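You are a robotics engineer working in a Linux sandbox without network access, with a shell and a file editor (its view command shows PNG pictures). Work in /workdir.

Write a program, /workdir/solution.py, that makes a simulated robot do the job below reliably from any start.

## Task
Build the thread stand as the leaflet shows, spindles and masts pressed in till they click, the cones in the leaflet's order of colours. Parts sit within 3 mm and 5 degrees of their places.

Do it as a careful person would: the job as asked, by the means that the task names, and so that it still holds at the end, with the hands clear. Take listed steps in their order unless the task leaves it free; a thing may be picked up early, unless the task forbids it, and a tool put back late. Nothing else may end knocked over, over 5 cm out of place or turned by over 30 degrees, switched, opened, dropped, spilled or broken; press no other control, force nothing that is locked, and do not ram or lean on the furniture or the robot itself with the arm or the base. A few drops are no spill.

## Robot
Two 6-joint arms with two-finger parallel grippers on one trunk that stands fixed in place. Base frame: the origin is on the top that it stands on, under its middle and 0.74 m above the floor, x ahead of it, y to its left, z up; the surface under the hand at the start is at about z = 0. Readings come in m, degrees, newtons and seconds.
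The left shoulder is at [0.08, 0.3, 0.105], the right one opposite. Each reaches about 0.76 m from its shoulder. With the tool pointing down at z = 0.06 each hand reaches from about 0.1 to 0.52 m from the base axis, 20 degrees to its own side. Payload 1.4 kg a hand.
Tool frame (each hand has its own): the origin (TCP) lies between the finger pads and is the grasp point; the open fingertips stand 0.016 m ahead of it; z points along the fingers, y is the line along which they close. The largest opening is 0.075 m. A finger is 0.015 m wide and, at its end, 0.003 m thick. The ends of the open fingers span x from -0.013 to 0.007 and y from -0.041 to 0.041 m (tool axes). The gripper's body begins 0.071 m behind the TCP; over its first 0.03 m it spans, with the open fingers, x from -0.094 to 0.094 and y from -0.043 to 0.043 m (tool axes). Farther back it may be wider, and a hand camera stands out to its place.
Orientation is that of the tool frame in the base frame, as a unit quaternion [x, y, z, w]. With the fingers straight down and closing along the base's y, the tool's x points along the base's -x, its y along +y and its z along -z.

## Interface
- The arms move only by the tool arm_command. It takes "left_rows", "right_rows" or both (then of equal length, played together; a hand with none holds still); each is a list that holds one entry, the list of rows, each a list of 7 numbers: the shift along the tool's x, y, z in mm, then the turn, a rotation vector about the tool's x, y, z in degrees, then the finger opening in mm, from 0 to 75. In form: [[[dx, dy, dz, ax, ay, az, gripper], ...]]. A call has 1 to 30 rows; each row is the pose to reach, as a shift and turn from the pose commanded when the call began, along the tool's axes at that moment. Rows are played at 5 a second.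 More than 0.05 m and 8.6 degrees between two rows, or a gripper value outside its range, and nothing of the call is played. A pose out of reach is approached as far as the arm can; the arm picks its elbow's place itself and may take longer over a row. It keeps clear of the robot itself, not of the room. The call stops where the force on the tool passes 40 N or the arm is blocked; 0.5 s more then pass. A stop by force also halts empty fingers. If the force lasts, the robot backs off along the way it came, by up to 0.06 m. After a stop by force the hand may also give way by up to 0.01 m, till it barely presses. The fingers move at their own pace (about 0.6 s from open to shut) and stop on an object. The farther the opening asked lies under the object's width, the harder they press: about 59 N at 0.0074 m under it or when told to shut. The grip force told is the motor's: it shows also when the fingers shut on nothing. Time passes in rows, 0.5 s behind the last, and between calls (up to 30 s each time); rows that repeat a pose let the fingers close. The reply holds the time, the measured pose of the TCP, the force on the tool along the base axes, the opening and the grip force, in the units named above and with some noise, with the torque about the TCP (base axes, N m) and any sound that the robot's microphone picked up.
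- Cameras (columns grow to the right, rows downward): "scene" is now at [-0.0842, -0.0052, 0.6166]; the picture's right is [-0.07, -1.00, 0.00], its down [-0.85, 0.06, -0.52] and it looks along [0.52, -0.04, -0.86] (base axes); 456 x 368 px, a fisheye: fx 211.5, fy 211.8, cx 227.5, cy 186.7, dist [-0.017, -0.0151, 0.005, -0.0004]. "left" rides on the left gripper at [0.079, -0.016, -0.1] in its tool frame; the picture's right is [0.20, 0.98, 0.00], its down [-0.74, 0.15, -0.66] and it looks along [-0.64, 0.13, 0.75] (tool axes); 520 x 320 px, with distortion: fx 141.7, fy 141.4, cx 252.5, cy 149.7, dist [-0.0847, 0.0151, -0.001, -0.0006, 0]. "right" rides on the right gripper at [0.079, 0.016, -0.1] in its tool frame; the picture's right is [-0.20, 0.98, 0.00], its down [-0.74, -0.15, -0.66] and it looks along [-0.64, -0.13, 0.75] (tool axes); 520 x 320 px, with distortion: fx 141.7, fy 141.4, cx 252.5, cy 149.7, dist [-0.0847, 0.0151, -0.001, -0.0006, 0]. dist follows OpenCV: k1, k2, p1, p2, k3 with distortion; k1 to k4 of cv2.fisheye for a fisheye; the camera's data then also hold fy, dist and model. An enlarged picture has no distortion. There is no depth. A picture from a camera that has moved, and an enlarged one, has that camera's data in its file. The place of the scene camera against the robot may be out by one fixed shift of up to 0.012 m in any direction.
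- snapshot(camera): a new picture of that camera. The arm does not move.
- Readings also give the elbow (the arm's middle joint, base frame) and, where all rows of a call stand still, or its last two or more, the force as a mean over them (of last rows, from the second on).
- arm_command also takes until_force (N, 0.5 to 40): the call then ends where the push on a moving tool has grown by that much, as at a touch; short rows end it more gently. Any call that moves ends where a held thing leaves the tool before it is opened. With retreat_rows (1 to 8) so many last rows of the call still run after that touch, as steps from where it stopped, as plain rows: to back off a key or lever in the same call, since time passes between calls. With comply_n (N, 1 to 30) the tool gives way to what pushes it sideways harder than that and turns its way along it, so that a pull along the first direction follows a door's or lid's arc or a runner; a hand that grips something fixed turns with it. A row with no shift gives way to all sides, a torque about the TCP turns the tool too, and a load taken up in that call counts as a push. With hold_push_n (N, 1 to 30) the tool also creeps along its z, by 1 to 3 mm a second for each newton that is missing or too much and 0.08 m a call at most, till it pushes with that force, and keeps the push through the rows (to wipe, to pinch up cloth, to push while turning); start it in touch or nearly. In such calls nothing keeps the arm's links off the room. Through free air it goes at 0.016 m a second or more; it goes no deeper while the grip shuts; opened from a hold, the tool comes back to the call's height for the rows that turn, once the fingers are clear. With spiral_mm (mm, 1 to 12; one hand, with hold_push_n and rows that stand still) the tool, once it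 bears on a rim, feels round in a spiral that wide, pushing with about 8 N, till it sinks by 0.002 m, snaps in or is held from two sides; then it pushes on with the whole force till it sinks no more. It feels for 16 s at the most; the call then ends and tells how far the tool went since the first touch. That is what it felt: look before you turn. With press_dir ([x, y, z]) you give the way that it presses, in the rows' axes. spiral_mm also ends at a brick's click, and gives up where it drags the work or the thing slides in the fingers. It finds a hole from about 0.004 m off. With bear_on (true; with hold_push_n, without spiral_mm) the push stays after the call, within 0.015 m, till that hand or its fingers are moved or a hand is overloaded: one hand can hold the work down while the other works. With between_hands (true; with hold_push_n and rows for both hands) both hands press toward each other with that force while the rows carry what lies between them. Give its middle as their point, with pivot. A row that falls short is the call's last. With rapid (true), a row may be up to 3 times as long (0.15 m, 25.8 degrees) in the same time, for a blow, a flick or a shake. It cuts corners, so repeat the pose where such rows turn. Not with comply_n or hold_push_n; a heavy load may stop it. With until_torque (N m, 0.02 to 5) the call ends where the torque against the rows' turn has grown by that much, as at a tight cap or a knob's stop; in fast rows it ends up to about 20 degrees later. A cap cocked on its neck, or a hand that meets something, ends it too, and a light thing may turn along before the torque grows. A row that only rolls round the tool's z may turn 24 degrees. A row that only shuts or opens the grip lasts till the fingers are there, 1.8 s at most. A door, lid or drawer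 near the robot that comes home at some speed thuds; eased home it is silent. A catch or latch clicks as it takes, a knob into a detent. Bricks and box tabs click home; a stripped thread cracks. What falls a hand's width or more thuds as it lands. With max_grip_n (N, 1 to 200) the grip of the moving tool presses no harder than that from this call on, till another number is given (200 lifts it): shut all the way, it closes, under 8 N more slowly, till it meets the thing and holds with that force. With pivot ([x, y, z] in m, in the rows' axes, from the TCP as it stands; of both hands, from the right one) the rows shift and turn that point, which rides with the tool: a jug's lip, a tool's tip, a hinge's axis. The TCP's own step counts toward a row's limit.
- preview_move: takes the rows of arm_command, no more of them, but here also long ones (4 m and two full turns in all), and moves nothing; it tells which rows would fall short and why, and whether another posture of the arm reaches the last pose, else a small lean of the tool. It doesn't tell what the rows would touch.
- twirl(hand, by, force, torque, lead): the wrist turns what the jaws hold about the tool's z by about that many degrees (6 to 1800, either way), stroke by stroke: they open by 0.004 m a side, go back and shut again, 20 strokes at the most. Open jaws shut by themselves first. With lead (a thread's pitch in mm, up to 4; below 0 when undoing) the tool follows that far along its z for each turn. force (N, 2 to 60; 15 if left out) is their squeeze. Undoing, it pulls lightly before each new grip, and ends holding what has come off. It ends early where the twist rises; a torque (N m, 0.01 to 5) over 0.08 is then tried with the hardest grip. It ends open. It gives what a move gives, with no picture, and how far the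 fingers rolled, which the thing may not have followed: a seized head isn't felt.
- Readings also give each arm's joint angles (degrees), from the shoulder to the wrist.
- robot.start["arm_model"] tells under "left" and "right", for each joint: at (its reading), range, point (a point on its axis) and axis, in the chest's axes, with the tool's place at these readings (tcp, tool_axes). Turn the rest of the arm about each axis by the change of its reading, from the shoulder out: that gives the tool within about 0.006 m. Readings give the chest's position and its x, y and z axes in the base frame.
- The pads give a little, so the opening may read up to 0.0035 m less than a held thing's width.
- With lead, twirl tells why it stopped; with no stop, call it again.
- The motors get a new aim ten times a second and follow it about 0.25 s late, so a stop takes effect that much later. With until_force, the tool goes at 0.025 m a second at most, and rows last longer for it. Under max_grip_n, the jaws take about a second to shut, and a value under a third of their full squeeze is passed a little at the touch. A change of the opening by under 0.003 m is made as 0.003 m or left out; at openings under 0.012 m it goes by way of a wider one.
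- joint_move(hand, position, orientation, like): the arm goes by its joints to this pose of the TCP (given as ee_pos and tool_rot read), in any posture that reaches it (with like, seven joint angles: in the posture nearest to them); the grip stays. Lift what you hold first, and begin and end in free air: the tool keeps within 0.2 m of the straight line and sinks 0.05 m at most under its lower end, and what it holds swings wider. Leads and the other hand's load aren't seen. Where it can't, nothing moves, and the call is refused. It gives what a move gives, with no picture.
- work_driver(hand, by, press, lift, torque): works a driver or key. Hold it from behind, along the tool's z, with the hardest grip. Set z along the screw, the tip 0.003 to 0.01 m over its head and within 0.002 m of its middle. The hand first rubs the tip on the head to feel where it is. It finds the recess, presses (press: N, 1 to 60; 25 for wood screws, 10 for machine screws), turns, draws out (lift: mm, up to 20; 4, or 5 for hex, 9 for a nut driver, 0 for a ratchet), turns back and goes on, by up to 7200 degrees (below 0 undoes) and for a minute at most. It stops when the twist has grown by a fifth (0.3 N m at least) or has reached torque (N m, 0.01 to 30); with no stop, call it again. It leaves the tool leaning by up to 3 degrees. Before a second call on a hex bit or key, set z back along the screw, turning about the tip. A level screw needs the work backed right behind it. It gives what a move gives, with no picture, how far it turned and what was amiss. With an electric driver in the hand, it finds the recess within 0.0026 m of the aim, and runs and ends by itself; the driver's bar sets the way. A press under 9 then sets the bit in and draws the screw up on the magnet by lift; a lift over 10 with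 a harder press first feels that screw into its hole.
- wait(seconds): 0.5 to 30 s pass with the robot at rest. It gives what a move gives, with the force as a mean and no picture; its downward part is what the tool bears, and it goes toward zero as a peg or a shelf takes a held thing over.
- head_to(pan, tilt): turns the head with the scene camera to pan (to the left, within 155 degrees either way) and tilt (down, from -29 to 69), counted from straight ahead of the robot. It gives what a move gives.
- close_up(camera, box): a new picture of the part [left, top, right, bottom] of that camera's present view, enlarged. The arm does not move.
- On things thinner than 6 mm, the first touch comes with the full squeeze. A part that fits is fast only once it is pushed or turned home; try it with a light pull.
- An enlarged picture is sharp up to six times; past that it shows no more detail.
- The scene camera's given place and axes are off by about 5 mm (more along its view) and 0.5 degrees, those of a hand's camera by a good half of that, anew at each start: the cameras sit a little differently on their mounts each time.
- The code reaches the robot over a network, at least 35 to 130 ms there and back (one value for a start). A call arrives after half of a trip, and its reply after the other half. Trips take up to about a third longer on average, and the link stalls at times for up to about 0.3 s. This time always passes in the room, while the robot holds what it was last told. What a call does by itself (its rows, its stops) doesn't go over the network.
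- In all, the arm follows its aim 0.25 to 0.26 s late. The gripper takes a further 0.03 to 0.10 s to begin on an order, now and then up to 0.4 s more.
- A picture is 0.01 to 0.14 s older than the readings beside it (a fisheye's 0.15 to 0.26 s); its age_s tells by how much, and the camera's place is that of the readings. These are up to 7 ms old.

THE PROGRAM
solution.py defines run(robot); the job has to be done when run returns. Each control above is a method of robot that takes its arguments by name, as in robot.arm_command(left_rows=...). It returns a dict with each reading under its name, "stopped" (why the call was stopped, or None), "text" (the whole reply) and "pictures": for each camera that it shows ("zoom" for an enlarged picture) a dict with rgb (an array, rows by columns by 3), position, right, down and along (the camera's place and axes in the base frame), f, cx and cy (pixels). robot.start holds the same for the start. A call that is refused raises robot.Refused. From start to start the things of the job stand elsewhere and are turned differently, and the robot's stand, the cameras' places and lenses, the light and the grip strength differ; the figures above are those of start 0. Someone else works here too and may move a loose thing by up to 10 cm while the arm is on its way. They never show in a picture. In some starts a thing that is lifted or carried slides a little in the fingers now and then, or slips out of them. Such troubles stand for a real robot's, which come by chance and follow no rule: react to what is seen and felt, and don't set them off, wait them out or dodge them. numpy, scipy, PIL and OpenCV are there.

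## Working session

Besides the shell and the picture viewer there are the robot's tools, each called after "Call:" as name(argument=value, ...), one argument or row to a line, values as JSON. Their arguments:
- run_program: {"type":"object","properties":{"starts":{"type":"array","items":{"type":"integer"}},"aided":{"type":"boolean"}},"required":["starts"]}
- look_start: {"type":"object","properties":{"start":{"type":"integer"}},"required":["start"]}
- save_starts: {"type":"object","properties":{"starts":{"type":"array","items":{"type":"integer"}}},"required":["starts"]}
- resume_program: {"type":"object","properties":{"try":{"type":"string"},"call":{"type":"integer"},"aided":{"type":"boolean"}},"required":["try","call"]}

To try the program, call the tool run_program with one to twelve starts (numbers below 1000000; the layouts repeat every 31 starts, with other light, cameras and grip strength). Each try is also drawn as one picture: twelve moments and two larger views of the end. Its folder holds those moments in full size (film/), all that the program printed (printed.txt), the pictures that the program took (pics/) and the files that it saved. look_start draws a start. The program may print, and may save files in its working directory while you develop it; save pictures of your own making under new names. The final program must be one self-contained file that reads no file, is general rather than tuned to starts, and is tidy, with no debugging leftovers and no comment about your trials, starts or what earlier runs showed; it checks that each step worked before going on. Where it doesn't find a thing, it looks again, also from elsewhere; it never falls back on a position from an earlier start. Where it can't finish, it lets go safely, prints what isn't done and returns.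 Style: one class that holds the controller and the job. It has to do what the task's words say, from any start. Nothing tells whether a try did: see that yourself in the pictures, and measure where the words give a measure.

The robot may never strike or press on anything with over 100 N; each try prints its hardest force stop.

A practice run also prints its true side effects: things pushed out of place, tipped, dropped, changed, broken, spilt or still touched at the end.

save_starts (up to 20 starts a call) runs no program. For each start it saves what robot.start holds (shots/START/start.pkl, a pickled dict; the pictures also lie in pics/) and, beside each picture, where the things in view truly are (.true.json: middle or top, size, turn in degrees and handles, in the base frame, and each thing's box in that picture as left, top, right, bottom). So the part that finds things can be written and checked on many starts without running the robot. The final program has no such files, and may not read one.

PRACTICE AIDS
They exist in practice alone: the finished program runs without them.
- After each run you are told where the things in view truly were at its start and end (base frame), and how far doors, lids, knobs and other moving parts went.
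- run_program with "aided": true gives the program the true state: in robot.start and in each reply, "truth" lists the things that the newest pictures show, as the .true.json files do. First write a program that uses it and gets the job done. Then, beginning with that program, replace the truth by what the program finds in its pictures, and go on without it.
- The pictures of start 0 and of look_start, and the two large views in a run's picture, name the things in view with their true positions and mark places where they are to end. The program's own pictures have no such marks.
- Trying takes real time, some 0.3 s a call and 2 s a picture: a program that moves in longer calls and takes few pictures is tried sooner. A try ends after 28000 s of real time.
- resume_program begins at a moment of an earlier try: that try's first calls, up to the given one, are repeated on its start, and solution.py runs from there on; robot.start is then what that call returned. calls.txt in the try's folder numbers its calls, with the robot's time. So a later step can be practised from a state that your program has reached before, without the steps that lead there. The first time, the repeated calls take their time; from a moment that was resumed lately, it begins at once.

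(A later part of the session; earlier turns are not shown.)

```bash
cd /workdir && sed -n 401,790p src/70_job.py
```

```text
            mount = mount_from_fingertips(View(view.data, arm.given_mount), arm.width)
            if mount is not None:
                arm.mount = mount
                return

    def find_base(self):
        for pan, tilt in ((-5, 55), (15, 55), (-25, 50)):
            self.call('head_to', pan=pan, tilt=tilt)
            self.scene = View(self.robot.snapshot(camera='scene')['pictures']['scene'])
            for guess in base_guesses(self.scene):
                sighting = sight_base(self.zoom(None, apply(guess, BASE_CORNERS), 0.03), guess, 0.04)
                if sighting and sighting.marks >= 9:
                    self.base = level_frame(self.scene.T @ inverse(sighting.view.T) @ guess)
                    self.scene = self.scene.moved(self.base @ inverse(guess) @ sighting.view.T)
                    sighting = sight_base(self.zoom(None, apply(self.base, BASE_CORNERS), 0.015), self.base, 0.006)
                    self.scene = View(self.scene.data, sighting.view.T, white_of(sighting.view, self.base))
                    return
        raise Hitch('the base is not to be seen')

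    def read_leaflet(self):
        leaflet = next(t for t in self.fixtures if t.kind == 'leaflet')
        for points in (apply(leaflet.T, LEAFLET_CONES.reshape(-1, 3)), leaflet.outline):
            order = colour_order(self.zoom(None, points, 0.02), leaflet.T)
            if order:
                return order
        raise Hitch('the colours on the leaflet could not be read')

    def calibrate_arm(self, arm):
        """Shows the base to the hand's camera from several sides."""
        side = SIDE[arm.hand]
        for place, yaw, tilt in (([-0.08, 0.1, 0.2], 25, 25), ([0.0, 0.05, 0.24], 0, 35), ([0.0, -0.03, 0.2], 25, 40),
                                 ([0.05, 0.1, 0.2], -20, 25), ([0.0, 0.3, 0.22], -65, 15)):
            point = np.array(place) * [1, side, 1]
            self.hover(arm, point, heading(apply(self.bench, point) - arm_foot(arm.hand)) + yaw * side, tilt)
        self.park(arm)
        if arm.white is None:
            raise Hitch(f'the {arm.hand} camera does not see the base')

    def prepare(self):
        for arm in self.arms:
            self.rise(arm, 0.2)
            self.calibrate_mount(arm)
            self.park(arm)
        self.find_base()
        self.bench = self.base
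        self.fixtures += [Thing('ground', np.eye(4), [Block((-0.3, 1), (-1, 1), (-0.2, 0))]),
                          Thing('ground', self.bench, [MAT]), Thing('rest', self.bench, BAR_REST),
                          Thing('leaflet', self.bench @ LEAFLET_PLACE, [LEAFLET])]
        self.fixtures += [Thing('leaflet', self.bench @ T, [block]) for T, block in NEIGHBOURS]
        self.slots = stand_slots(self.read_leaflet())
        self.survey()
        for arm in self.arms:
            self.calibrate_arm(arm)
        self.seek(SQUEEZE)

    # ------------------------------------------------------------ choosing

    def lift_for(self, part):
        """The straight way by which a part comes free of what it stands in or on."""
        foot = apply(inverse(self.base), part.T[:3, 3])
        entries = [slot.entry + slot.T[2, 3] - foot[2] for slot in self.slots
                   if slot.kind == part.kind and np.linalg.norm(foot[:2] - slot.T[:2, 3]) < 0.01 and part.lean < 30]
        along = part.T[:3, 2] if part.kind in RODS and part.lean < 30 else UP
        return max([0.04] + [entry + 0.018 for entry in entries]) * along

    def way_to(self, targets, arm, grip, obstacles, bound=NEVER):
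        """The cheapest way to bring a part in this grip to one of the targets: slots, each with its price."""
        best = None
        for slot, price in sorted(targets, key=lambda target: target[1]):
            if price >= bound or slot.entry and not grip.camera_below and slot.kind != 'bar':
                continue
            part = slot.part(self.base)
            eased = part.kind == 'holder' and not slot.entry and part.lean < 10
            way = best_way(arm, part, grip.eased() if eased else grip, (slot.entry + 0.018 if slot.entry else 0.04) * UP,
                           obstacles, bound - price, self.scene.eye if slot.entry else None, slot.pressed)
            if way:
                bound = way.cost + price
                best = way._replace(cost=bound, slot=slot)
        return best

    def plan(self, part, targets, arms, bound=NEVER, but=None):
        """The cheapest plan to take the part to one of the targets."""
        best, obstacles, lift = None, self.obstacles(but or part), self.lift_for(part)
        least = min([NEVER] + [price for _, price in targets])
        for grip, arm in product(grips(part.kind), arms):
            left = bound - grip.cost
            take = left > least and best_way(arm, part, grip, lift, obstacles, left - least)
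            put = take and self.way_to(targets, arm, grip, obstacles, left - take.cost)
            if put:
                bound = grip.cost + take.cost + put.cost
                best = Plan(bound, arm, part, grip, take, put, targets)
        return best

    def free_places(self, part):
        """Level places within easy reach that have the most room round them."""
        others = [t for t in self.obstacles(part) if t.kind != 'ground']
        places = grid(np.arange(-0.28, 0.16, 0.02), np.arange(-0.36, 0.52, 0.02), MAT_Z - BASE_Z).reshape(-1, 3)
        to_edge = abs(Block(*zip(MAT.low[:2], MAT.high[:2]), (-1, 1)).distance(places))
        places = apply(self.bench, places[to_edge > 0.03])
        reach = np.min([abs(np.linalg.norm((places - arm_foot(hand))[:, :2], axis=1) - 0.31) for hand in SIDE], axis=0)
        room = np.min([t.distance(places + 0.01 * UP) for t in others], axis=0)
        merit = np.minimum(room, 0.09) - 0.3 * np.maximum(reach - 0.04, 0)
        for _ in range(4):
            place = places[np.argmax(merit)]
            merit[np.linalg.norm(places - place, axis=1) < 0.11] = -1
            yield place

    def spots(self, part, lying):
        """Slots where the part may be set down for a while, lying or standing."""
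        poses, entry, turns = [], 0.0, resting_turns(part.kind, heading(self.bench[:3, 1]))
        if part.kind in RODS and not lying:
            poses, entry = [self.rack.T @ pose(at) for kind, at in RACK_SOCKETS if self.rack and kind == part.kind], 0.018
        elif part.kind == 'bar' and not lying:
            poses = [self.bench @ BAR_ON_REST]
        else:
            for place, R in product(self.free_places(part), turns if part.kind == 'bar' else turns[1:] if lying else turns[:1]):
                height = self.floor(place) - ((part.corners - part.middle) @ R.T)[:, 2].min()
                poses.append(pose(np.r_[place[:2], height] - R @ part.middle, R))
        others = [t for t in self.obstacles(part) if t.kind not in ('ground', 'rest', 'rack' if entry else '')]
        return [Slot('a free place', part.kind, inverse(self.base) @ T, entry, part.colour) for T in poses
                if clearances(part.at(T).points()[None], others)[0] > 0.012]

    def detour(self, part, targets, bound):
        """A plan that first sets the part down where it is better to take."""
        best, aside = None, []
        for lying in (False, True):
            onward, limit = targets + aside, bound - REGRIP
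            for spot in self.spots(part, lying):
                then = self.plan(spot.part(self.base), onward, self.arms, limit, part)
                if then:
                    aside, limit = aside + [(spot, REGRIP + then.cost)], min(limit, then.cost + 3)
            best = self.plan(part, aside, self.arms, bound) or best
            bound = best.cost if best else bound
        return best

    def choose(self, slots):
        """The plan for the next part of this step. What lies on the base is in the way, and goes first."""
        parts = [t for t in self.loose if t.kind == slots[0].kind]
        in_way = [t for t in parts if Thing('base', self.base).distance(t.points()).min() < 0.003 and t.centre[2] > BASE_Z]
        options = []
        for part in sorted(in_way or parts, key=lambda t: (t.lean < 45) == (t.kind == 'cone')):
            others = [t for t in self.loose if t is not part]
            targets = [(slot, 0.0) for slot in slots if slot.colour == part.colour
                       and all(t.distance(slot.part(self.base).points(0.01)).min() > 0.002 for t in others)][:1]
            plan = self.plan(part, targets, self.arms)
            if plan and plan.cost < 5:
                return plan
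            options.append((plan.cost if plan else NEVER, part, targets, plan))
        for cost, part, targets, plan in sorted(options, key=lambda option: option[0]):
            plan = cost > 9 and self.detour(part, targets, cost) or plan
            if plan:
                return plan
        raise Hitch(f'there is no way to take a {slots[0].kind}')

    # ------------------------------------------------------------ handling

    def approach(self, plan):
        """Brings the open hand near the part and looks at it. Gives the plan for the part as it lies now."""
        arm = plan.arm
        for _ in range(4):
            arm.opening = arm.loose_opening = plan.take.opening
            with shunning(arm, plan.take.T):
                self.travel(arm, shifted(plan.take.T, plan.take.free))
            self.register(arm)
            before, part = plan.part, self.look_at(plan.part, arm)
            self.replace(before, part)
            if part is None:
                raise Hitch(f'a {before.kind} is not where it was')
            if gap(before.T, part.T)[0] < 0.006 and gap(before.T, part.T)[1] < 7:
                take = plan.take._replace(T=part.T @ inverse(before.T) @ plan.take.T)
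                return plan._replace(part=part, take=take)
            plan = self.plan(part, plan.targets, [arm], plan.cost + 6)
            if plan is None:
                raise Hitch(f'a {part.kind} lies otherwise than thought')
        raise Hitch(f'a {part.kind} does not keep still')

    def take(self, plan):
        """Grips the part and lifts it. The fingertips touch the ground beside a lying rod."""
        arm, part, T = plan.arm, plan.part, plan.take.T
        self.glide(arm, shifted(T, 0.75 * plan.take.free))
        if part.kind in RODS and part.lean > 45:
            self.settle(arm, shifted(T, 0.15 * plan.take.free), np.zeros((1, 3)), 0.0015)
            self.glide(arm, shifted(T, -0.004 * UP), 0.004)
        else:
            self.glide(arm, T)
            self.settle(arm, T, np.zeros((1, 3)), 0.0015)
        self.set_fingers(arm, 0.0, max_grip_n=SQUEEZE[part.kind])
        self.replace(part, None)
        if not 0.5 * plan.grip.width < arm.width < plan.grip.width + 0.005:
            raise Hitch(f'the fingers did not close on the {part.kind}')
        held, grip = inverse(arm.tool) @ part.T, inverse(part.T) @ T
        R = swing(held[:3, :3] @ grip[:3, 1], [0, 1, 0]) @ held[:3, :3]
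        arm.held = part.at(pose(apply(held, grip[:3, 3]) * [1, 0, 1] - R @ grip[:3, 3], R))
        self.glide(arm, shifted(arm.tool, plan.take.carry))

    def tool_for(self, arm, goal, near):
        """The tool's pose that puts the held part at `goal`, turned about its axis to lie nearest to `near`."""
        spin = heading((inverse(goal) @ near @ arm.held.T)[:3, 0])
        if arm.held.kind == 'bar':
            spin = 180 * round(spin / 180)
        return goal @ pose([0, 0, 0], turn(UP, spin)) @ inverse(arm.held.T)

    def guiding_points(self, arm):
        return apply(arm.held.T, MAST_HOLES if arm.held.kind == 'bar' else np.zeros((1, 3)))

    def heights_over(self, arm, slot):
        return (apply(arm.tool, self.guiding_points(arm)) - (self.base @ slot.T)[:3, 3])[:, 2]

    def on_pins(self, slot, doubt):
        """The bar's place on the masts' pins as they stand; the masts may lean by about `doubt` degrees."""
        offsets = []
        for hole, mast in zip(apply(self.base, MAST_HOLES), [part for part in self.built() if part.kind == 'mast']):
            spread = motions(np.zeros(3), [0.3 + doubt, doubt, 0], about=hole, centre=mast.centre)
            now = fit(mast, [self.zoom(None, mast.points(), 0.012)], spread, self.things())
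            offsets.append(apply(now.T - mast.T, [0, 0, mast.height]) * (now.match > LEAST_MATCH['mast']))
        yaw = (offsets[1] - offsets[0]) @ self.base[:3, 0] / np.ptp(MAST_HOLES[:, 1])
        return nudged(self.base @ slot.T, np.r_[np.mean(offsets, axis=0)[:2], 0, 0, 0, yaw])

    def shoulder_turn(self, arm, q):
        """The turn of the shoulder alone that lowers the held part, at posture q, by a millimetre."""
        before, after = (apply(tool_pose(arm.hand, q + k * SHOULDER), self.guiding_points(arm)) for k in (0, 1))
        return SHOULDER * 0.001 / (before - after)[:, 2].mean()

    def dip(self, arm, millimetres):
        """Lowers the held part by the shoulder alone: joints that start together do not keep step."""
        before = joints_for(arm.hand, arm.command)
        after = bearing(arm, arm.q) + millimetres * self.shoulder_turn(arm, arm.q) + 1.6 * FRICTION
        self.play(arm, [tool_pose(arm.hand, before + t * SHOULDER * (after - before)) for t in (0.4, 0.7, 1)])

    def aim(self, arm, slot, way, goal):
        """Holds the part, by sight, where a dip will take it into the mouth of `goal`."""
        tolerance = 0.0015 if slot.kind == 'cone' else 0.0007 if slot.kind == 'bar' else 0.0005
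        for attempt in range(5):
            self.register(arm)
            if not self.gauge(arm):
                raise Hitch(f'{slot.name} is not to be seen in the fingers')
            q = arm.joints_to(shifted(self.tool_for(arm, goal, way.T), (slot.entry + 0.002) * UP))
            height = np.clip(1000 * (self.heights_over(arm, slot).mean() - slot.entry), 4.5, 7)
            T, points = arm.tool_at(q - (height - 2) * self.shoulder_turn(arm, q)), self.guiding_points(arm)
            misses = apply(T, points) - apply(arm.tool, points)
            if attempt and np.linalg.norm(misses[:, :2], axis=1).max() < 1.4 * tolerance and abs(misses[:, 2]).max() < 0.003:
                return
            if abs(misses).max() > 0.004:
                self.glide(arm, T)
            self.settle(arm, T, points, tolerance)

    def press(self, arm, slot, way):
        """Pushes a rod straight down, harder and harder, till it clicks."""
        seat, self.clicked = self.tool_for(arm, self.base @ slot.T, way.T), False
        for force in range(6, 34, 3):
            height = self.heights_over(arm, slot)[0]
            if self.clicked or height < -0.008:
                break
            q = pushing(arm.hand, arm.joints_to(shifted(seat, height * UP)), arm.held.T[:3, 3], force)
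            self.play(arm, [tool_pose(arm.hand, np.clip(q, JOINT_LOW + 0.5, JOINT_HIGH - 0.5))] * 2)
        self.play(arm, [blend(arm.command, arm.read, t) for t in (0.4, 0.7, 0.9)])
        return self.clicked

    def insert(self, arm, way):
        """Puts the held part into or onto its place. After a miss it aims anew, and a little to the sides."""
        slot = way.slot
        along = unit((self.base @ slot.T)[:3, 3] * [1, 1, 0] - self.scene.eye * [1, 1, 0])
        across = cross(UP, along)
        for tries, offset in enumerate((0, 0, -along, along, across, -across, -2 * along, 2 * along)):
            self.track_base()
            goal = self.on_pins(slot, 0.1 + 0.1 * tries) if slot.kind == 'bar' else self.base @ slot.T
            goal = shifted(goal, 0.001 * offset)
            self.aim(arm, slot, way, goal)
            seat, self.clicked = self.tool_for(arm, goal, way.T), False
            self.dip(arm, 1000 * (self.heights_over(arm, slot).mean() - slot.entry) + 4.5)
            self.glide(arm, shifted(seat, (slot.entry - 0.01) * UP), 0.004)
            if self.heights_over(arm, slot).max() < slot.entry - 0.0055:
                if slot.pressed:
                    if self.clicked or self.press(arm, slot, way):
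                        return
                else:
                    self.glide(arm, shifted(seat, 0.0005 * UP), 0.007)
                    if self.heights_over(arm, slot).max() < 0.008:
                        return
            self.glide(arm, shifted(seat, (slot.entry + 0.008) * UP), 0.007)
        raise Hitch(f'{slot.name} does not go in')

    def set_down(self, arm, way):
        """Lowers the held part till it rests on the free place."""
        part = arm.held.at(way.T @ arm.held.T)
        self.glide(arm, shifted(way.T, (self.floor(part.centre) - part.box[0, 2] - 0.001) * UP), 0.006)

    def put(self, arm, targets):
        """Brings the held part to one of the targets, and lets it go there."""
        def find_way():
            return self.way_to(targets, arm, Grip(inverse(arm.held.T), arm.width + 0.0015), self.obstacles())

        for _ in range(3):
            way, before = find_way(), arm.held.T
            if way is None:
                raise Hitch(f'the {arm.held.kind} cannot be put down in this grip')
            with shunning(arm, way.T):
                self.travel(arm, shifted(way.T, way.carry))
            self.register(arm)
            self.gauge(arm)
            if gap(before, arm.held.T)[0] < 0.006 and gap(before, arm.held.T)[1] < 6:
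                break
        with shunning(arm, way.T):
            if way.slot.entry:
                self.insert(arm, way)
            else:
                self.set_down(arm, way)
        arm.held, way.slot.done = None, True
        self.set_fingers(arm, way.opening)
        self.glide(arm, shifted(arm.tool, way.free))

    def carry_out(self, plan):
        """Takes a part and puts it in its place; if that fails with the part in the hand, it is set down."""
        arm = plan.arm
        with forgiving():
            arm.failures += 1
            if arm.failures % 3 == 0:
                arm.forget()
                self.calibrate_arm(arm)
            plan = self.approach(plan)
            with shunning(arm, plan.take.T):
                self.take(plan)
            self.put(arm, plan.targets)
            arm.failures = 0
        for aside in (False, True, True):
            with forgiving():
                if arm.held:
                    self.rise(arm, 0.04)
                    self.put(arm, [(spot, REGRIP * lying) for lying in (False, True) for spot in self.spots(arm.held, lying)]
                             if aside else plan.targets)
        self.stand_clear(arm)

    def stand_clear(self, arm):
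        """Opens the hand, lifts it off whatever it is at, and takes the arm out of the way."""
        for _ in range(3):
            with forgiving():
                part, arm.held = arm.held and arm.held.at(arm.tool @ arm.held.T), None
                if part:
                    self.glide(arm, shifted(arm.tool, (self.floor(part.centre) - part.box[0, 2]) * UP))
                if arm.opening == 0 or arm.halted:
                    self.set_fingers(arm, arm.loose_opening)
                    self.rise(arm, 0.08)
                return self.park(arm)

    # ------------------------------------------------------------ the whole

    def build(self):
        stuck = 0
        for _ in range(ROUNDS):
            self.track_base(far=True)
            self.inspect()
            waiting = [slot for slot in self.slots if not slot.done]
            if not waiting or stuck > 2:
                return
            kind = waiting[0].kind
            try:
                self.survey()
                self.seek([kind])
                plan = self.choose([slot for slot in waiting if slot.kind == kind])
            except Hitch as hitch:
                print(f'looking again: {hitch}')
                self.loose, stuck = [t for t in self.loose if t.kind != kind], stuck + 1
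                for arm in self.arms:
                    self.stand_clear(arm)
                continue
            self.carry_out(plan)

    def run(self):
        try:
            self.prepare()
            self.build()
        except Hitch as hitch:
            print(f'giving up: {hitch}')
        for arm in self.arms:
            self.stand_clear(arm)
        waiting = [slot.name for slot in self.slots if not slot.done]
        print('not done: ' + ', '.join(waiting or ['the stand']) if waiting or not self.slots else 'the stand is built')


def run(robot):
    Job(robot).run()
```

```bash
cd /workdir && cat src/40_shapes.py && cat debug.py && cat x_drop.py && cat rep.py
```

```text
# ---------------------------------------------------------------- solids

def corner_distance(a, b):
    """The signed distance from a solid, given those from two of its faces that meet squarely."""
    return np.sqrt(np.maximum(a, 0) ** 2 + np.maximum(b, 0) ** 2) + np.minimum(np.maximum(a, b), 0)


class Round:
    """A cone's frustum round the z axis."""

    def __init__(self, z0, r0, z1, r1):
        self.z0, self.r0, self.z1, self.r1 = z0, r0, z1, r1
        self.corners = np.vstack([self.ring(z0, r0, 40), self.ring(z1, r1, 40)])

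    @staticmethod
    def ring(z, r, n):
        a = np.arange(n) * 2 * np.pi / n
        return np.c_[r * np.cos(a), r * np.sin(a), np.full(n, z)]

    def distance(self, p):
        x, y, z = p[..., 0], p[..., 1], p[..., 2]
        side = np.sqrt(x * x + y * y) - np.interp(z, (self.z0, self.z1), (self.r0, self.r1))
        return corner_distance(side, np.maximum(self.z0 - z, z - self.z1))

    def surface(self, step):
        t = np.linspace(0, 1, int((self.z1 - self.z0) / step) + 2)
        return np.vstack([self.ring(z, r, int(6.3 * r / step) + 3)
                          for z, r in zip(self.z0 + t * (self.z1 - self.z0), self.r0 + t * (self.r1 - self.r0))])


class Block:
    """A box, given by its spans along x, y and z. With `end` its section changes along z to those spans."""

    def __init__(self, x, y, z, end=None):
        self.low, self.high = np.array([x, y, z], float).T
        self.corners = np.array([[a, b, c] for c, (xs, ys) in zip(z, ((x, y), end or (x, y))) for a in xs for b in ys])

    def distance(self, p):
        x, y, z = (np.maximum(self.low[k] - p[..., k], p[..., k] - self.high[k]) for k in range(3))
        return corner_distance(corner_distance(x, y), z)

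    def surface(self, step):
        points = self.corners.reshape(2, 2, 2, 3)
        for axis in range(3):
            a, b = np.take(points, [0], axis), np.take(points, [1], axis)
            count = int(np.linalg.norm(b - a, axis=-1).max() / step) + 2
            points = np.concatenate([a + t * (b - a) for t in np.linspace(0, 1, count)], axis)
        outer = np.ones(points.shape[:3], bool)
        outer[1:-1, 1:-1, 1:-1] = False
        return points[outer]


def lathe(*profile):
    """Frusta through a profile of (height, radius) in mm."""
    return [Round(*np.array([*a, *b]) / 1000) for a, b in zip(profile, profile[1:]) if b[0] > a[0]]


class Thing:
    """Convex solids at a pose. A part's frame has its origin in the middle of its foot, and z up."""

    def __init__(self, kind, T, solids=None, colour=None):
        self.kind, self.T = kind, T
        self.match, self.seen, self.drift = 0.0, 0.0, np.zeros(3)
        self.solids = SHAPES[kind] if solids is None else solids
        self.colour = colour or COLOUR_OF.get(kind)
        self.corners = np.vstack([s.corners for s in self.solids])
        self.middle = (self.corners.min(0) + self.corners.max(0)) / 2
        self.centre = apply(T, self.middle)
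        self.radius = np.linalg.norm(self.corners - self.middle, axis=1).max()
        self.height = self.corners[:, 2].max()
        self.outline = apply(T, self.corners)
        self.box = np.array([self.outline.min(0), self.outline.max(0)])

    def at(self, T):
        return Thing(self.kind, T, self.solids, self.colour)

    @property
    def lean(self):
        return angle_between(self.T[:3, 2], UP)

    def distance(self, P):
        p = (P - self.T[:3, 3]) @ self.T[:3, :3]
        return np.min([s.distance(p) for s in self.solids], axis=0)

    def surface(self, step):
        return np.vstack([s.surface(step) for s in self.solids])

    def points(self, step=0.02):
        """Points all over it, in the room."""
        return apply(self.T, self.surface(step))

    def turned(self, axis, degrees):
        """The thing turned about its middle, round an axis of its own."""
        return self.at(self.T @ pose(self.middle, turn(axis, degrees)) @ pose(-self.middle))


SHAPES = {
    'spindle': lathe((0, 1.2), (3, 3), (98, 3), (101, 1.2)),
    'mast': lathe((0, 2), (3, 4), (16, 4), (16, 5.5), (150, 5.5), (150, 2.7), (164, 2.7), (168, 1)),
    'holder': lathe((0, 20.6), (4, 20.6), (4, 14), (50, 8.3)),
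    'cone': lathe((0, 16.5), (8, 16), (8, 22), (86, 15.7), (86, 6.5), (95, 5.7)),
    'bar': [Block((-0.011, 0.011), (-0.168, 0.168), (0, 0.012))],
    'base': [Block((-0.066, BASE_BACK), (-BASE_HALF, BASE_HALF), (MAT_Z - BASE_Z, 0))],
    'rack': [Block((-0.149, 0.149), (-0.03, 0.03), (0, 0.032))],
}
COLOUR_OF = {'spindle': 'steel', 'mast': 'steel', 'holder': 'black', 'bar': 'navy', 'rack': 'wood'}


def hand_solids(hand, width):
    """The gripper in its tool frame: two fingers of three pieces each, then the body and the camera."""
    solids = []
    for s in (1, -1):
        def section(back, thickness):
            return (-back, 0.005), tuple(sorted([s * width / 2, s * (width / 2 + thickness)]))
        solids += [Block(*section(0.049, 0.010), (-0.02, 0.016), section(0.010, 0.003)),
                   Block(*section(0.090, 0.028), (-0.05, -0.02), section(0.049, 0.010)),
                   Block(*section(0.090, 0.028), (-0.071, -0.05))]
    lens = -0.017 * SIDE[hand]
    return solids + [Block((-0.094, 0.008), (-0.048, 0.048), (-0.092, -0.071)),
                     Block((-0.076, -0.012), (-0.032, 0.032), (-0.19, -0.092)),
                     Block((-0.015, 0.075), (-0.007 + min(lens, 0), 0.007 + max(lens, 0)), (-0.125, -0.102)),
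                     Block((0.069, 0.103), (lens - 0.015, lens + 0.015), (-0.122, -0.088))]


def link(a, b, radius):
    """A rod from point a to point b."""
    length = np.linalg.norm(b - a)
    return Thing('robot', pose(a, swing(UP, b - a)), [Round(-radius / 2, radius, length + radius / 2, radius)])


def arm_links(hand, q):
    points = arm_chain(hand, q)[1]
    foot = Thing('robot', pose(points[0] * [1, 1, 0]), [Block((-0.045, 0.045), (-0.11, 0.11), (0, 0.018)),
                                                        Round(0, 0.065, 0.13, 0.065)])
    elbow = points[2] + 0.03 * unit(points[2] - points[1])
    return [foot, link(points[1], elbow, 0.068), link(points[2], points[3], 0.06), link(points[3], points[4], 0.045)]


HEAD_POST = [Thing('robot', np.eye(4), [Round(0, 0.058, 0.05, 0.05)]), link(np.zeros(3), np.array([-0.09, 0, 0.4]), 0.028)]


# ======== practice only
import os,time,pickle,traceback
np.set_printoptions(precision=1,suppress=True,linewidth=220)
LOG=open('log.txt','w'); os.makedirs('dbg',exist_ok=True); NC=[0]; NP=[0]; JOB=[None]; CTX=['']; DYN=[]
def log(*a): LOG.write('%4d '%NC[0]+' '.join(' '.join(str(x).split()) if isinstance(x,np.ndarray) else str(x) for x in a)+'\n'); LOG.flush()
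_print=print
def print(*a):
    log('PRINT',*a)
    if not str(a[0]).startswith(('trying','looking')): _print(*a)
class Rob:
    def __init__(s,r): s.r=r; s.start=r.start; s.Refused=r.Refused; s.truth=None
    def __getattr__(s,n):
        f=getattr(s.r,n)
        def g(**k):
            NC[0]+=1
            if NC[0]==CAP: raise RuntimeError('call cap')
            r=f(**k)
            if 'truth' in r: s.truth=r['truth']
            if 'left_force' in r:
                for a in JOB[0].arms: a.force=np.array(r[a.hand+'_force'])
            if n not in('close_up','snapshot'):
                ex=[l for l in r['text'].split('\n') if l and not l.startswith(('left_','right_','chest','head ','clock','right joints','left joints','stops so far'))]
                if ex or r['stopped']: log('   TEXT',str(ex)[:200],'w',r['left_gripper_width'],r['right_gripper_width'])
            return r
        return g
def _draw(view,thing,im,col):
    for s in thing.solids:
        p=apply(inverse(view.T)@thing.T,s.corners)
        if p[:,2].min()<0.01: continue
        uv=view.project(apply(thing.T,s.corners))
        cv2.polylines(im,[np.round(cv2.convexHull(uv.astype(np.float32))*16).astype(np.int32)],True,col,1,cv2.LINE_AA,4)
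def pack(v): return ({k:x for k,x in v.data.items() if k!='rgb'},cv2.imencode('.jpg',v.rgb,[1,98])[1],v.T,v.white,[(c.T,[s.corners for s in c.solids]) for c in v.cover])
def packt(L): return [(o.kind,o.colour,o.T) for o in L]
_fit=fit
def fit(thing,views,spread,others=(),levels=3):
    f=_fit(thing,views,spread,others,levels)
    if CTX[0]=='inspect' and levels==2: log('   insp',thing.kind,'d',(f.centre-thing.centre)*1000,'lean %.1f match %.2f seen %.2f'%(f.lean,f.match,f.seen))
    if levels==3 and views:
        ims=[]
        for v in views:
            im=v.rgb.copy(); _draw(v,f,im,(255,0,255)); c=np.zeros((456,im.shape[1],3),np.uint8); c[:im.shape[0]]=im; ims.append(c)
        NP[0]+=1; name='dbg/%04d_%03d_%s'%(NC[0],NP[0],thing.kind)
        cv2.imwrite(name+'.jpg',np.hstack(ims)[...,::-1])
        if KEEP: pickle.dump((packt([thing,f]),spread,packt(others),[pack(v) for v in views]),open(name+'.pkl','wb'))
        d=difference(f.T,thing.T); log('   fit',thing.kind,'d',d[:3]*1000,np.degrees(d[3:]),'m %.2f s %.2f'%(f.match,f.seen),'dr',f.drift*1000,'nv',len(views),'c',f.centre*1000,'lean %.1f'%f.lean,terr(f))
    return f
KEEP=True; CAP=1500
NAMES={'spindle':'spindle','mast':'mast','holder':'cone holder','cone':'machine cone','bar':'guide bar'}
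def terr(f):
    T=JOB[0].robot.truth
    if not T or not hasattr(JOB[0],'to_true'): return ''
    c=apply(JOB[0].to_true,f.centre); L=[(np.linalg.norm(np.array(t['centre'])-c),t) for t in T if t['name']==NAMES.get(f.kind)]
    if not L: return ''
    e,t=min(L,key=lambda x:x[0]); return 'TE %s %s'%(' '.join(str((c-t['centre'])*1000).split()),t['tilt']) if e<0.04 else 'TE none'
def wrapm(name,pre=None,post=None):
    f=getattr(Job,name)
    def g(s,*a,**k):
        if pre: pre(s,*a,**k)
        t=time.process_time()
        r=f(s,*a,**k)
        if post: post(s,r,time.process_time()-t,*a,**k)
        return r
    setattr(Job,name,g)
def hd(T): return 'p%s hd %.0f tilt %.0f'%(' '.join(str((T[:3,3]*1000).round()).split()),heading(T[:3,2]),angle_between(T[:3,2],-UP))
def true_base(T):
    b=[t for t in T or [] if t['name']=='stand base']
    return pose([*b[0]['centre'][:2],0.03],turn(UP,b[0]['yaw']+90))@pose([0.0087,0,0]) if b else None
def pbase(s,r,t):
    tb=true_base(s.robot.truth or s.robot.start.get('truth'))
    if tb is not None: s.to_true=tb@inverse(s.base)
    log('base',s.base[:3,3]*1000,heading(s.base[:3,0]))
wrapm('find_base',post=pbase)
wrapm('calibrate_mount',post=lambda s,r,t,a:log('mount',a.hand,(a.mount-a.given_mount)[:3,3]*1000))
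wrapm('read_leaflet',post=lambda s,r,t:log('colours',r))
wrapm('search',post=lambda s,r,t,o,a,k,c,n:[log('found',f.kind,f.colour,f.centre*1000,'lean %.0f match %.2f seen %.2f'%(f.lean,f.match,f.seen),terr(f)) for f in r])
def pplan(r): return 'cost %.1f %s %s lean %.0f grip %.0f/%.0f | take %.1f %s open %.0f | put %.1f %s'%(r.cost,r.arm.hand,' '.join(str((r.part.centre*1000).round()).split()),r.part.lean,angle_between(r.grip.T[:3,2],-UP),r.grip.T[2,3]*1000,r.take.cost,hd(r.take.T),r.take.opening*1000,r.put.cost,hd(r.put.T))
wrapm('choose',post=lambda s,r,t,sl:log('=== ',r.part.kind,r.part.colour,'->',r.put.slot.name,'%.0fs'%t,pplan(r)))
wrapm('regain_step',post=lambda s,r,t,a:log('  resync',a.hand,a.in_step))
wrapm('hover',pre=lambda s,a,*x:log('  hover',a.hand,x))
B0={}
wrapm('track_base',pre=lambda s,**k:B0.update(b=s.base),post=lambda s,r,t,**k:log('  track FAILED') if s.base is B0['b'] else log('  track',difference(s.base,B0['b'])[[0,1,5]]*1000) if abs(difference(s.base,B0['b'])).max()>0.0015 else None)
wrapm('register',pre=lambda s,a:B0.update(t=a.tool),post=lambda s,r,t,a:log('  reg',r,(a.tool-B0['t'])[:3,3]*1000,'%.0f'%getattr(a,'surprise',0)))
wrapm('settle',pre=lambda s,*a:B0.update(n=NC[0]),post=lambda s,r,t,a,T,P,tol:log('  settle',NC[0]-B0['n'],((apply(T,P)-apply(a.tool,P))*1000).ravel()))
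def pglide(s,r,t,a,T,*x):
    P=s.guiding_points(a) if a.held else np.zeros((1,3)); log('  glide',T[:3,3]*1000,'err',((apply(a.tool,P)-apply(T,P))*1000).ravel(),'F',a.force,'w %.1f'%(a.width*1000))
wrapm('glide',post=pglide)
wrapm('travel',post=lambda s,r,t,a,T:log('  travel',a.hand,hd(T),'err',(a.tool-T)[:3,3]*1000,'%.1fs'%t))
wrapm('set_fingers',post=lambda s,r,t,a,o,**k:log('  fingers %.1f'%(a.width*1000)))
def pdip(s,r,t,a,*x):
    log('  dip',AIMED[0],'->',offs(s,a))
def offs(s,a):
    sl,way=AIMED[1:]; P=s.guiding_points(a); return ((apply(a.tool,P)-apply(shifted(s.tool_for(a,s.base@sl.T,way.T),sl.entry*UP),P))*1000).ravel()
AIMED=[0,0,0]
def paim(s,r,t,a,sl,way,*x): AIMED[1:]=sl,way; AIMED[0]=offs(s,a)
wrapm('dip',post=pdip); wrapm('aim',post=paim)
wrapm('on_pins',post=lambda s,r,t,sl,d:log('  pins',(apply(r,MAST_HOLES)-apply(s.base@sl.T,MAST_HOLES))[:,:2].ravel()*1000))
wrapm('aim',pre=lambda s,a,sl,*x:log('  AIM',sl.name))
def ppress(s,r,t,a,*x,**k):
    import sys
    fr=sys._getframe(); names=[]
    while fr: names.append(fr.f_code.co_name); fr=fr.f_back
    DYN.append((NC[0],a.hand,joints_for(a.hand,a.command),a.q.copy(),a.sense.copy(),a.held and (a.held.kind,a.held.centre),[n for n in names if n in('settle','glide','travel','press','insert','aim','take','put','set_fingers')],a.in_step,a.force))
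    if isinstance(CTX[0],Slot): sl=CTX[0]; log('   press',(apply(a.tool,s.guiding_points(a))[0]-(s.base@sl.T)[:3,3])*1000,'F',a.force,'w %.1f'%(a.width*1000))
wrapm('play',post=ppress)
wrapm('press',pre=lambda s,a,sl,*x:CTX.__setitem__(0,sl),post=lambda *a:CTX.__setitem__(0,''))
wrapm('stand_clear',pre=lambda s,a:CTX.__setitem__(0,''))
wrapm('inspect',pre=lambda s:CTX.__setitem__(0,'inspect'),post=lambda *a:CTX.__setitem__(0,''))
def report(job):
    r=job.robot.snapshot(camera='scene'); tb=true_base(r.get('truth'))
    if tb is not None:
        log('END',' | '.join('%s %s %s'%(t['name'].split()[-1],' '.join(str((apply(inverse(tb),t['centre'])*1000).round()).split()),t['tilt']) for t in r['truth'] if t['name'] in NAMES.values()))
    pickle.dump(DYN,open('dyn.pkl','wb'))
def run(robot):
    job=JOB[0]=Job(Rob(robot))
    try: job.run()
    except Exception: log(traceback.format_exc()); _print('CRASH',traceback.format_exc()[-150:])
    report(job)
ROUNDS=30

# ---- practice: let go of chosen parts on the way, to exercise the recovery
_travel=Job.travel; SEEN={}
_rng=np.random.default_rng(int(time.time()*1000)%100000+os.getpid())
def travel(s,arm,T):
    if arm.held:
        k=arm.held.kind
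        if id(CUR[0])!=CUR[1]:
            CUR[1]=id(CUR[0]); SEEN[k]=SEEN.get(k,0)+1
            if SEEN[k] in DROPS.get(k,()):
                points=np.vstack([hand_points(arm.hand,round(1000*arm.width)),apply(arm.held.T,arm.held.surface(0.008))])
                path=route(arm.hand,arm.tool,T,points,s.obstacles()); n=max(2,int(len(path)*_rng.uniform(0.25,0.95)))
                s.follow(arm,[tool_pose(arm.hand,q) for q in path[1:n]])
                log('PRINT FORCED DROP',k,hd(arm.tool)); arm.held=None; arm.opening=arm.width+0.012
                try: s.play(arm,[arm.command]*4)
                except Hitch: pass
                arm.opening=0.0; arm.halted=True
                raise Hitch('the held thing left the tool (forced)')
    return _travel(s,arm,T)
Job.travel=travel
CUR=[None,None]; KEEPP=[]
wrapm('take',pre=lambda s,p:(KEEPP.append(p),CUR.__setitem__(0,p)))
_sr=Job.search_rods
def search_rods(s,arm):
    global grey_streaks
    gs=grey_streaks
    def g(view,place,rod,known):
        NP[0]+=1; pickle.dump((pack(view),place,rod.kind,[(t.kind,t.T,[c.corners for c in t.solids]) for t in known],s.base,s.robot.truth,getattr(s,'to_true',None)),open('dbg/%04d_%03d_tile.pk'%(NC[0],NP[0]),'wb'))
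        return gs(view,place,rod,known)
    grey_streaks=g
    try: _sr(s,arm)
    finally: grey_streaks=gs
Job.search_rods=search_rods
"""short report of a run: python3 rep.py 014 [starts]"""
import sys,glob,re
for d in sorted(glob.glob(f'/workdir/runs/{sys.argv[1]}_start*'),key=lambda d:int(d.split('start')[-1])):
    s=d.split('start')[-1]
    if len(sys.argv)>2 and s not in sys.argv[2].split(','): continue
    L=open(d+'/log.txt').read().split('\n'); out=[]; aims={}; last=None
    for l in L:
        if 'AIM' in l: k=l.split('AIM ')[1]; aims[k]=aims.get(k,0)+1
        elif '===' in l:
            last=l
            if re.search(r'lean (4[5-9]|[5-9]\d|1\d\d) ',l) or 'free' in l or float(re.search(r'cost ([\d.]+)',l).group(1))>9: out.append(l); last=None
        elif 'PRINT' in l and 'is built' not in l or 'Error' in l or 'TEXT' in l and ('snap' not in l or 'thud' in l) and 'reach' not in l and 'left the tool' not in l:
            if last: out.append(last); last=None
            out.append(l)
    print('---',s,'aims',{k:v for k,v in aims.items() if v>1})
    for l in out[:24]: print(re.sub(r'\s+',' ',l.replace('a free place','free').replace('trying again:','').replace('PRINT','!').replace('. ',' ').replace('.]',']').replace('=== ',''))[:175])
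```

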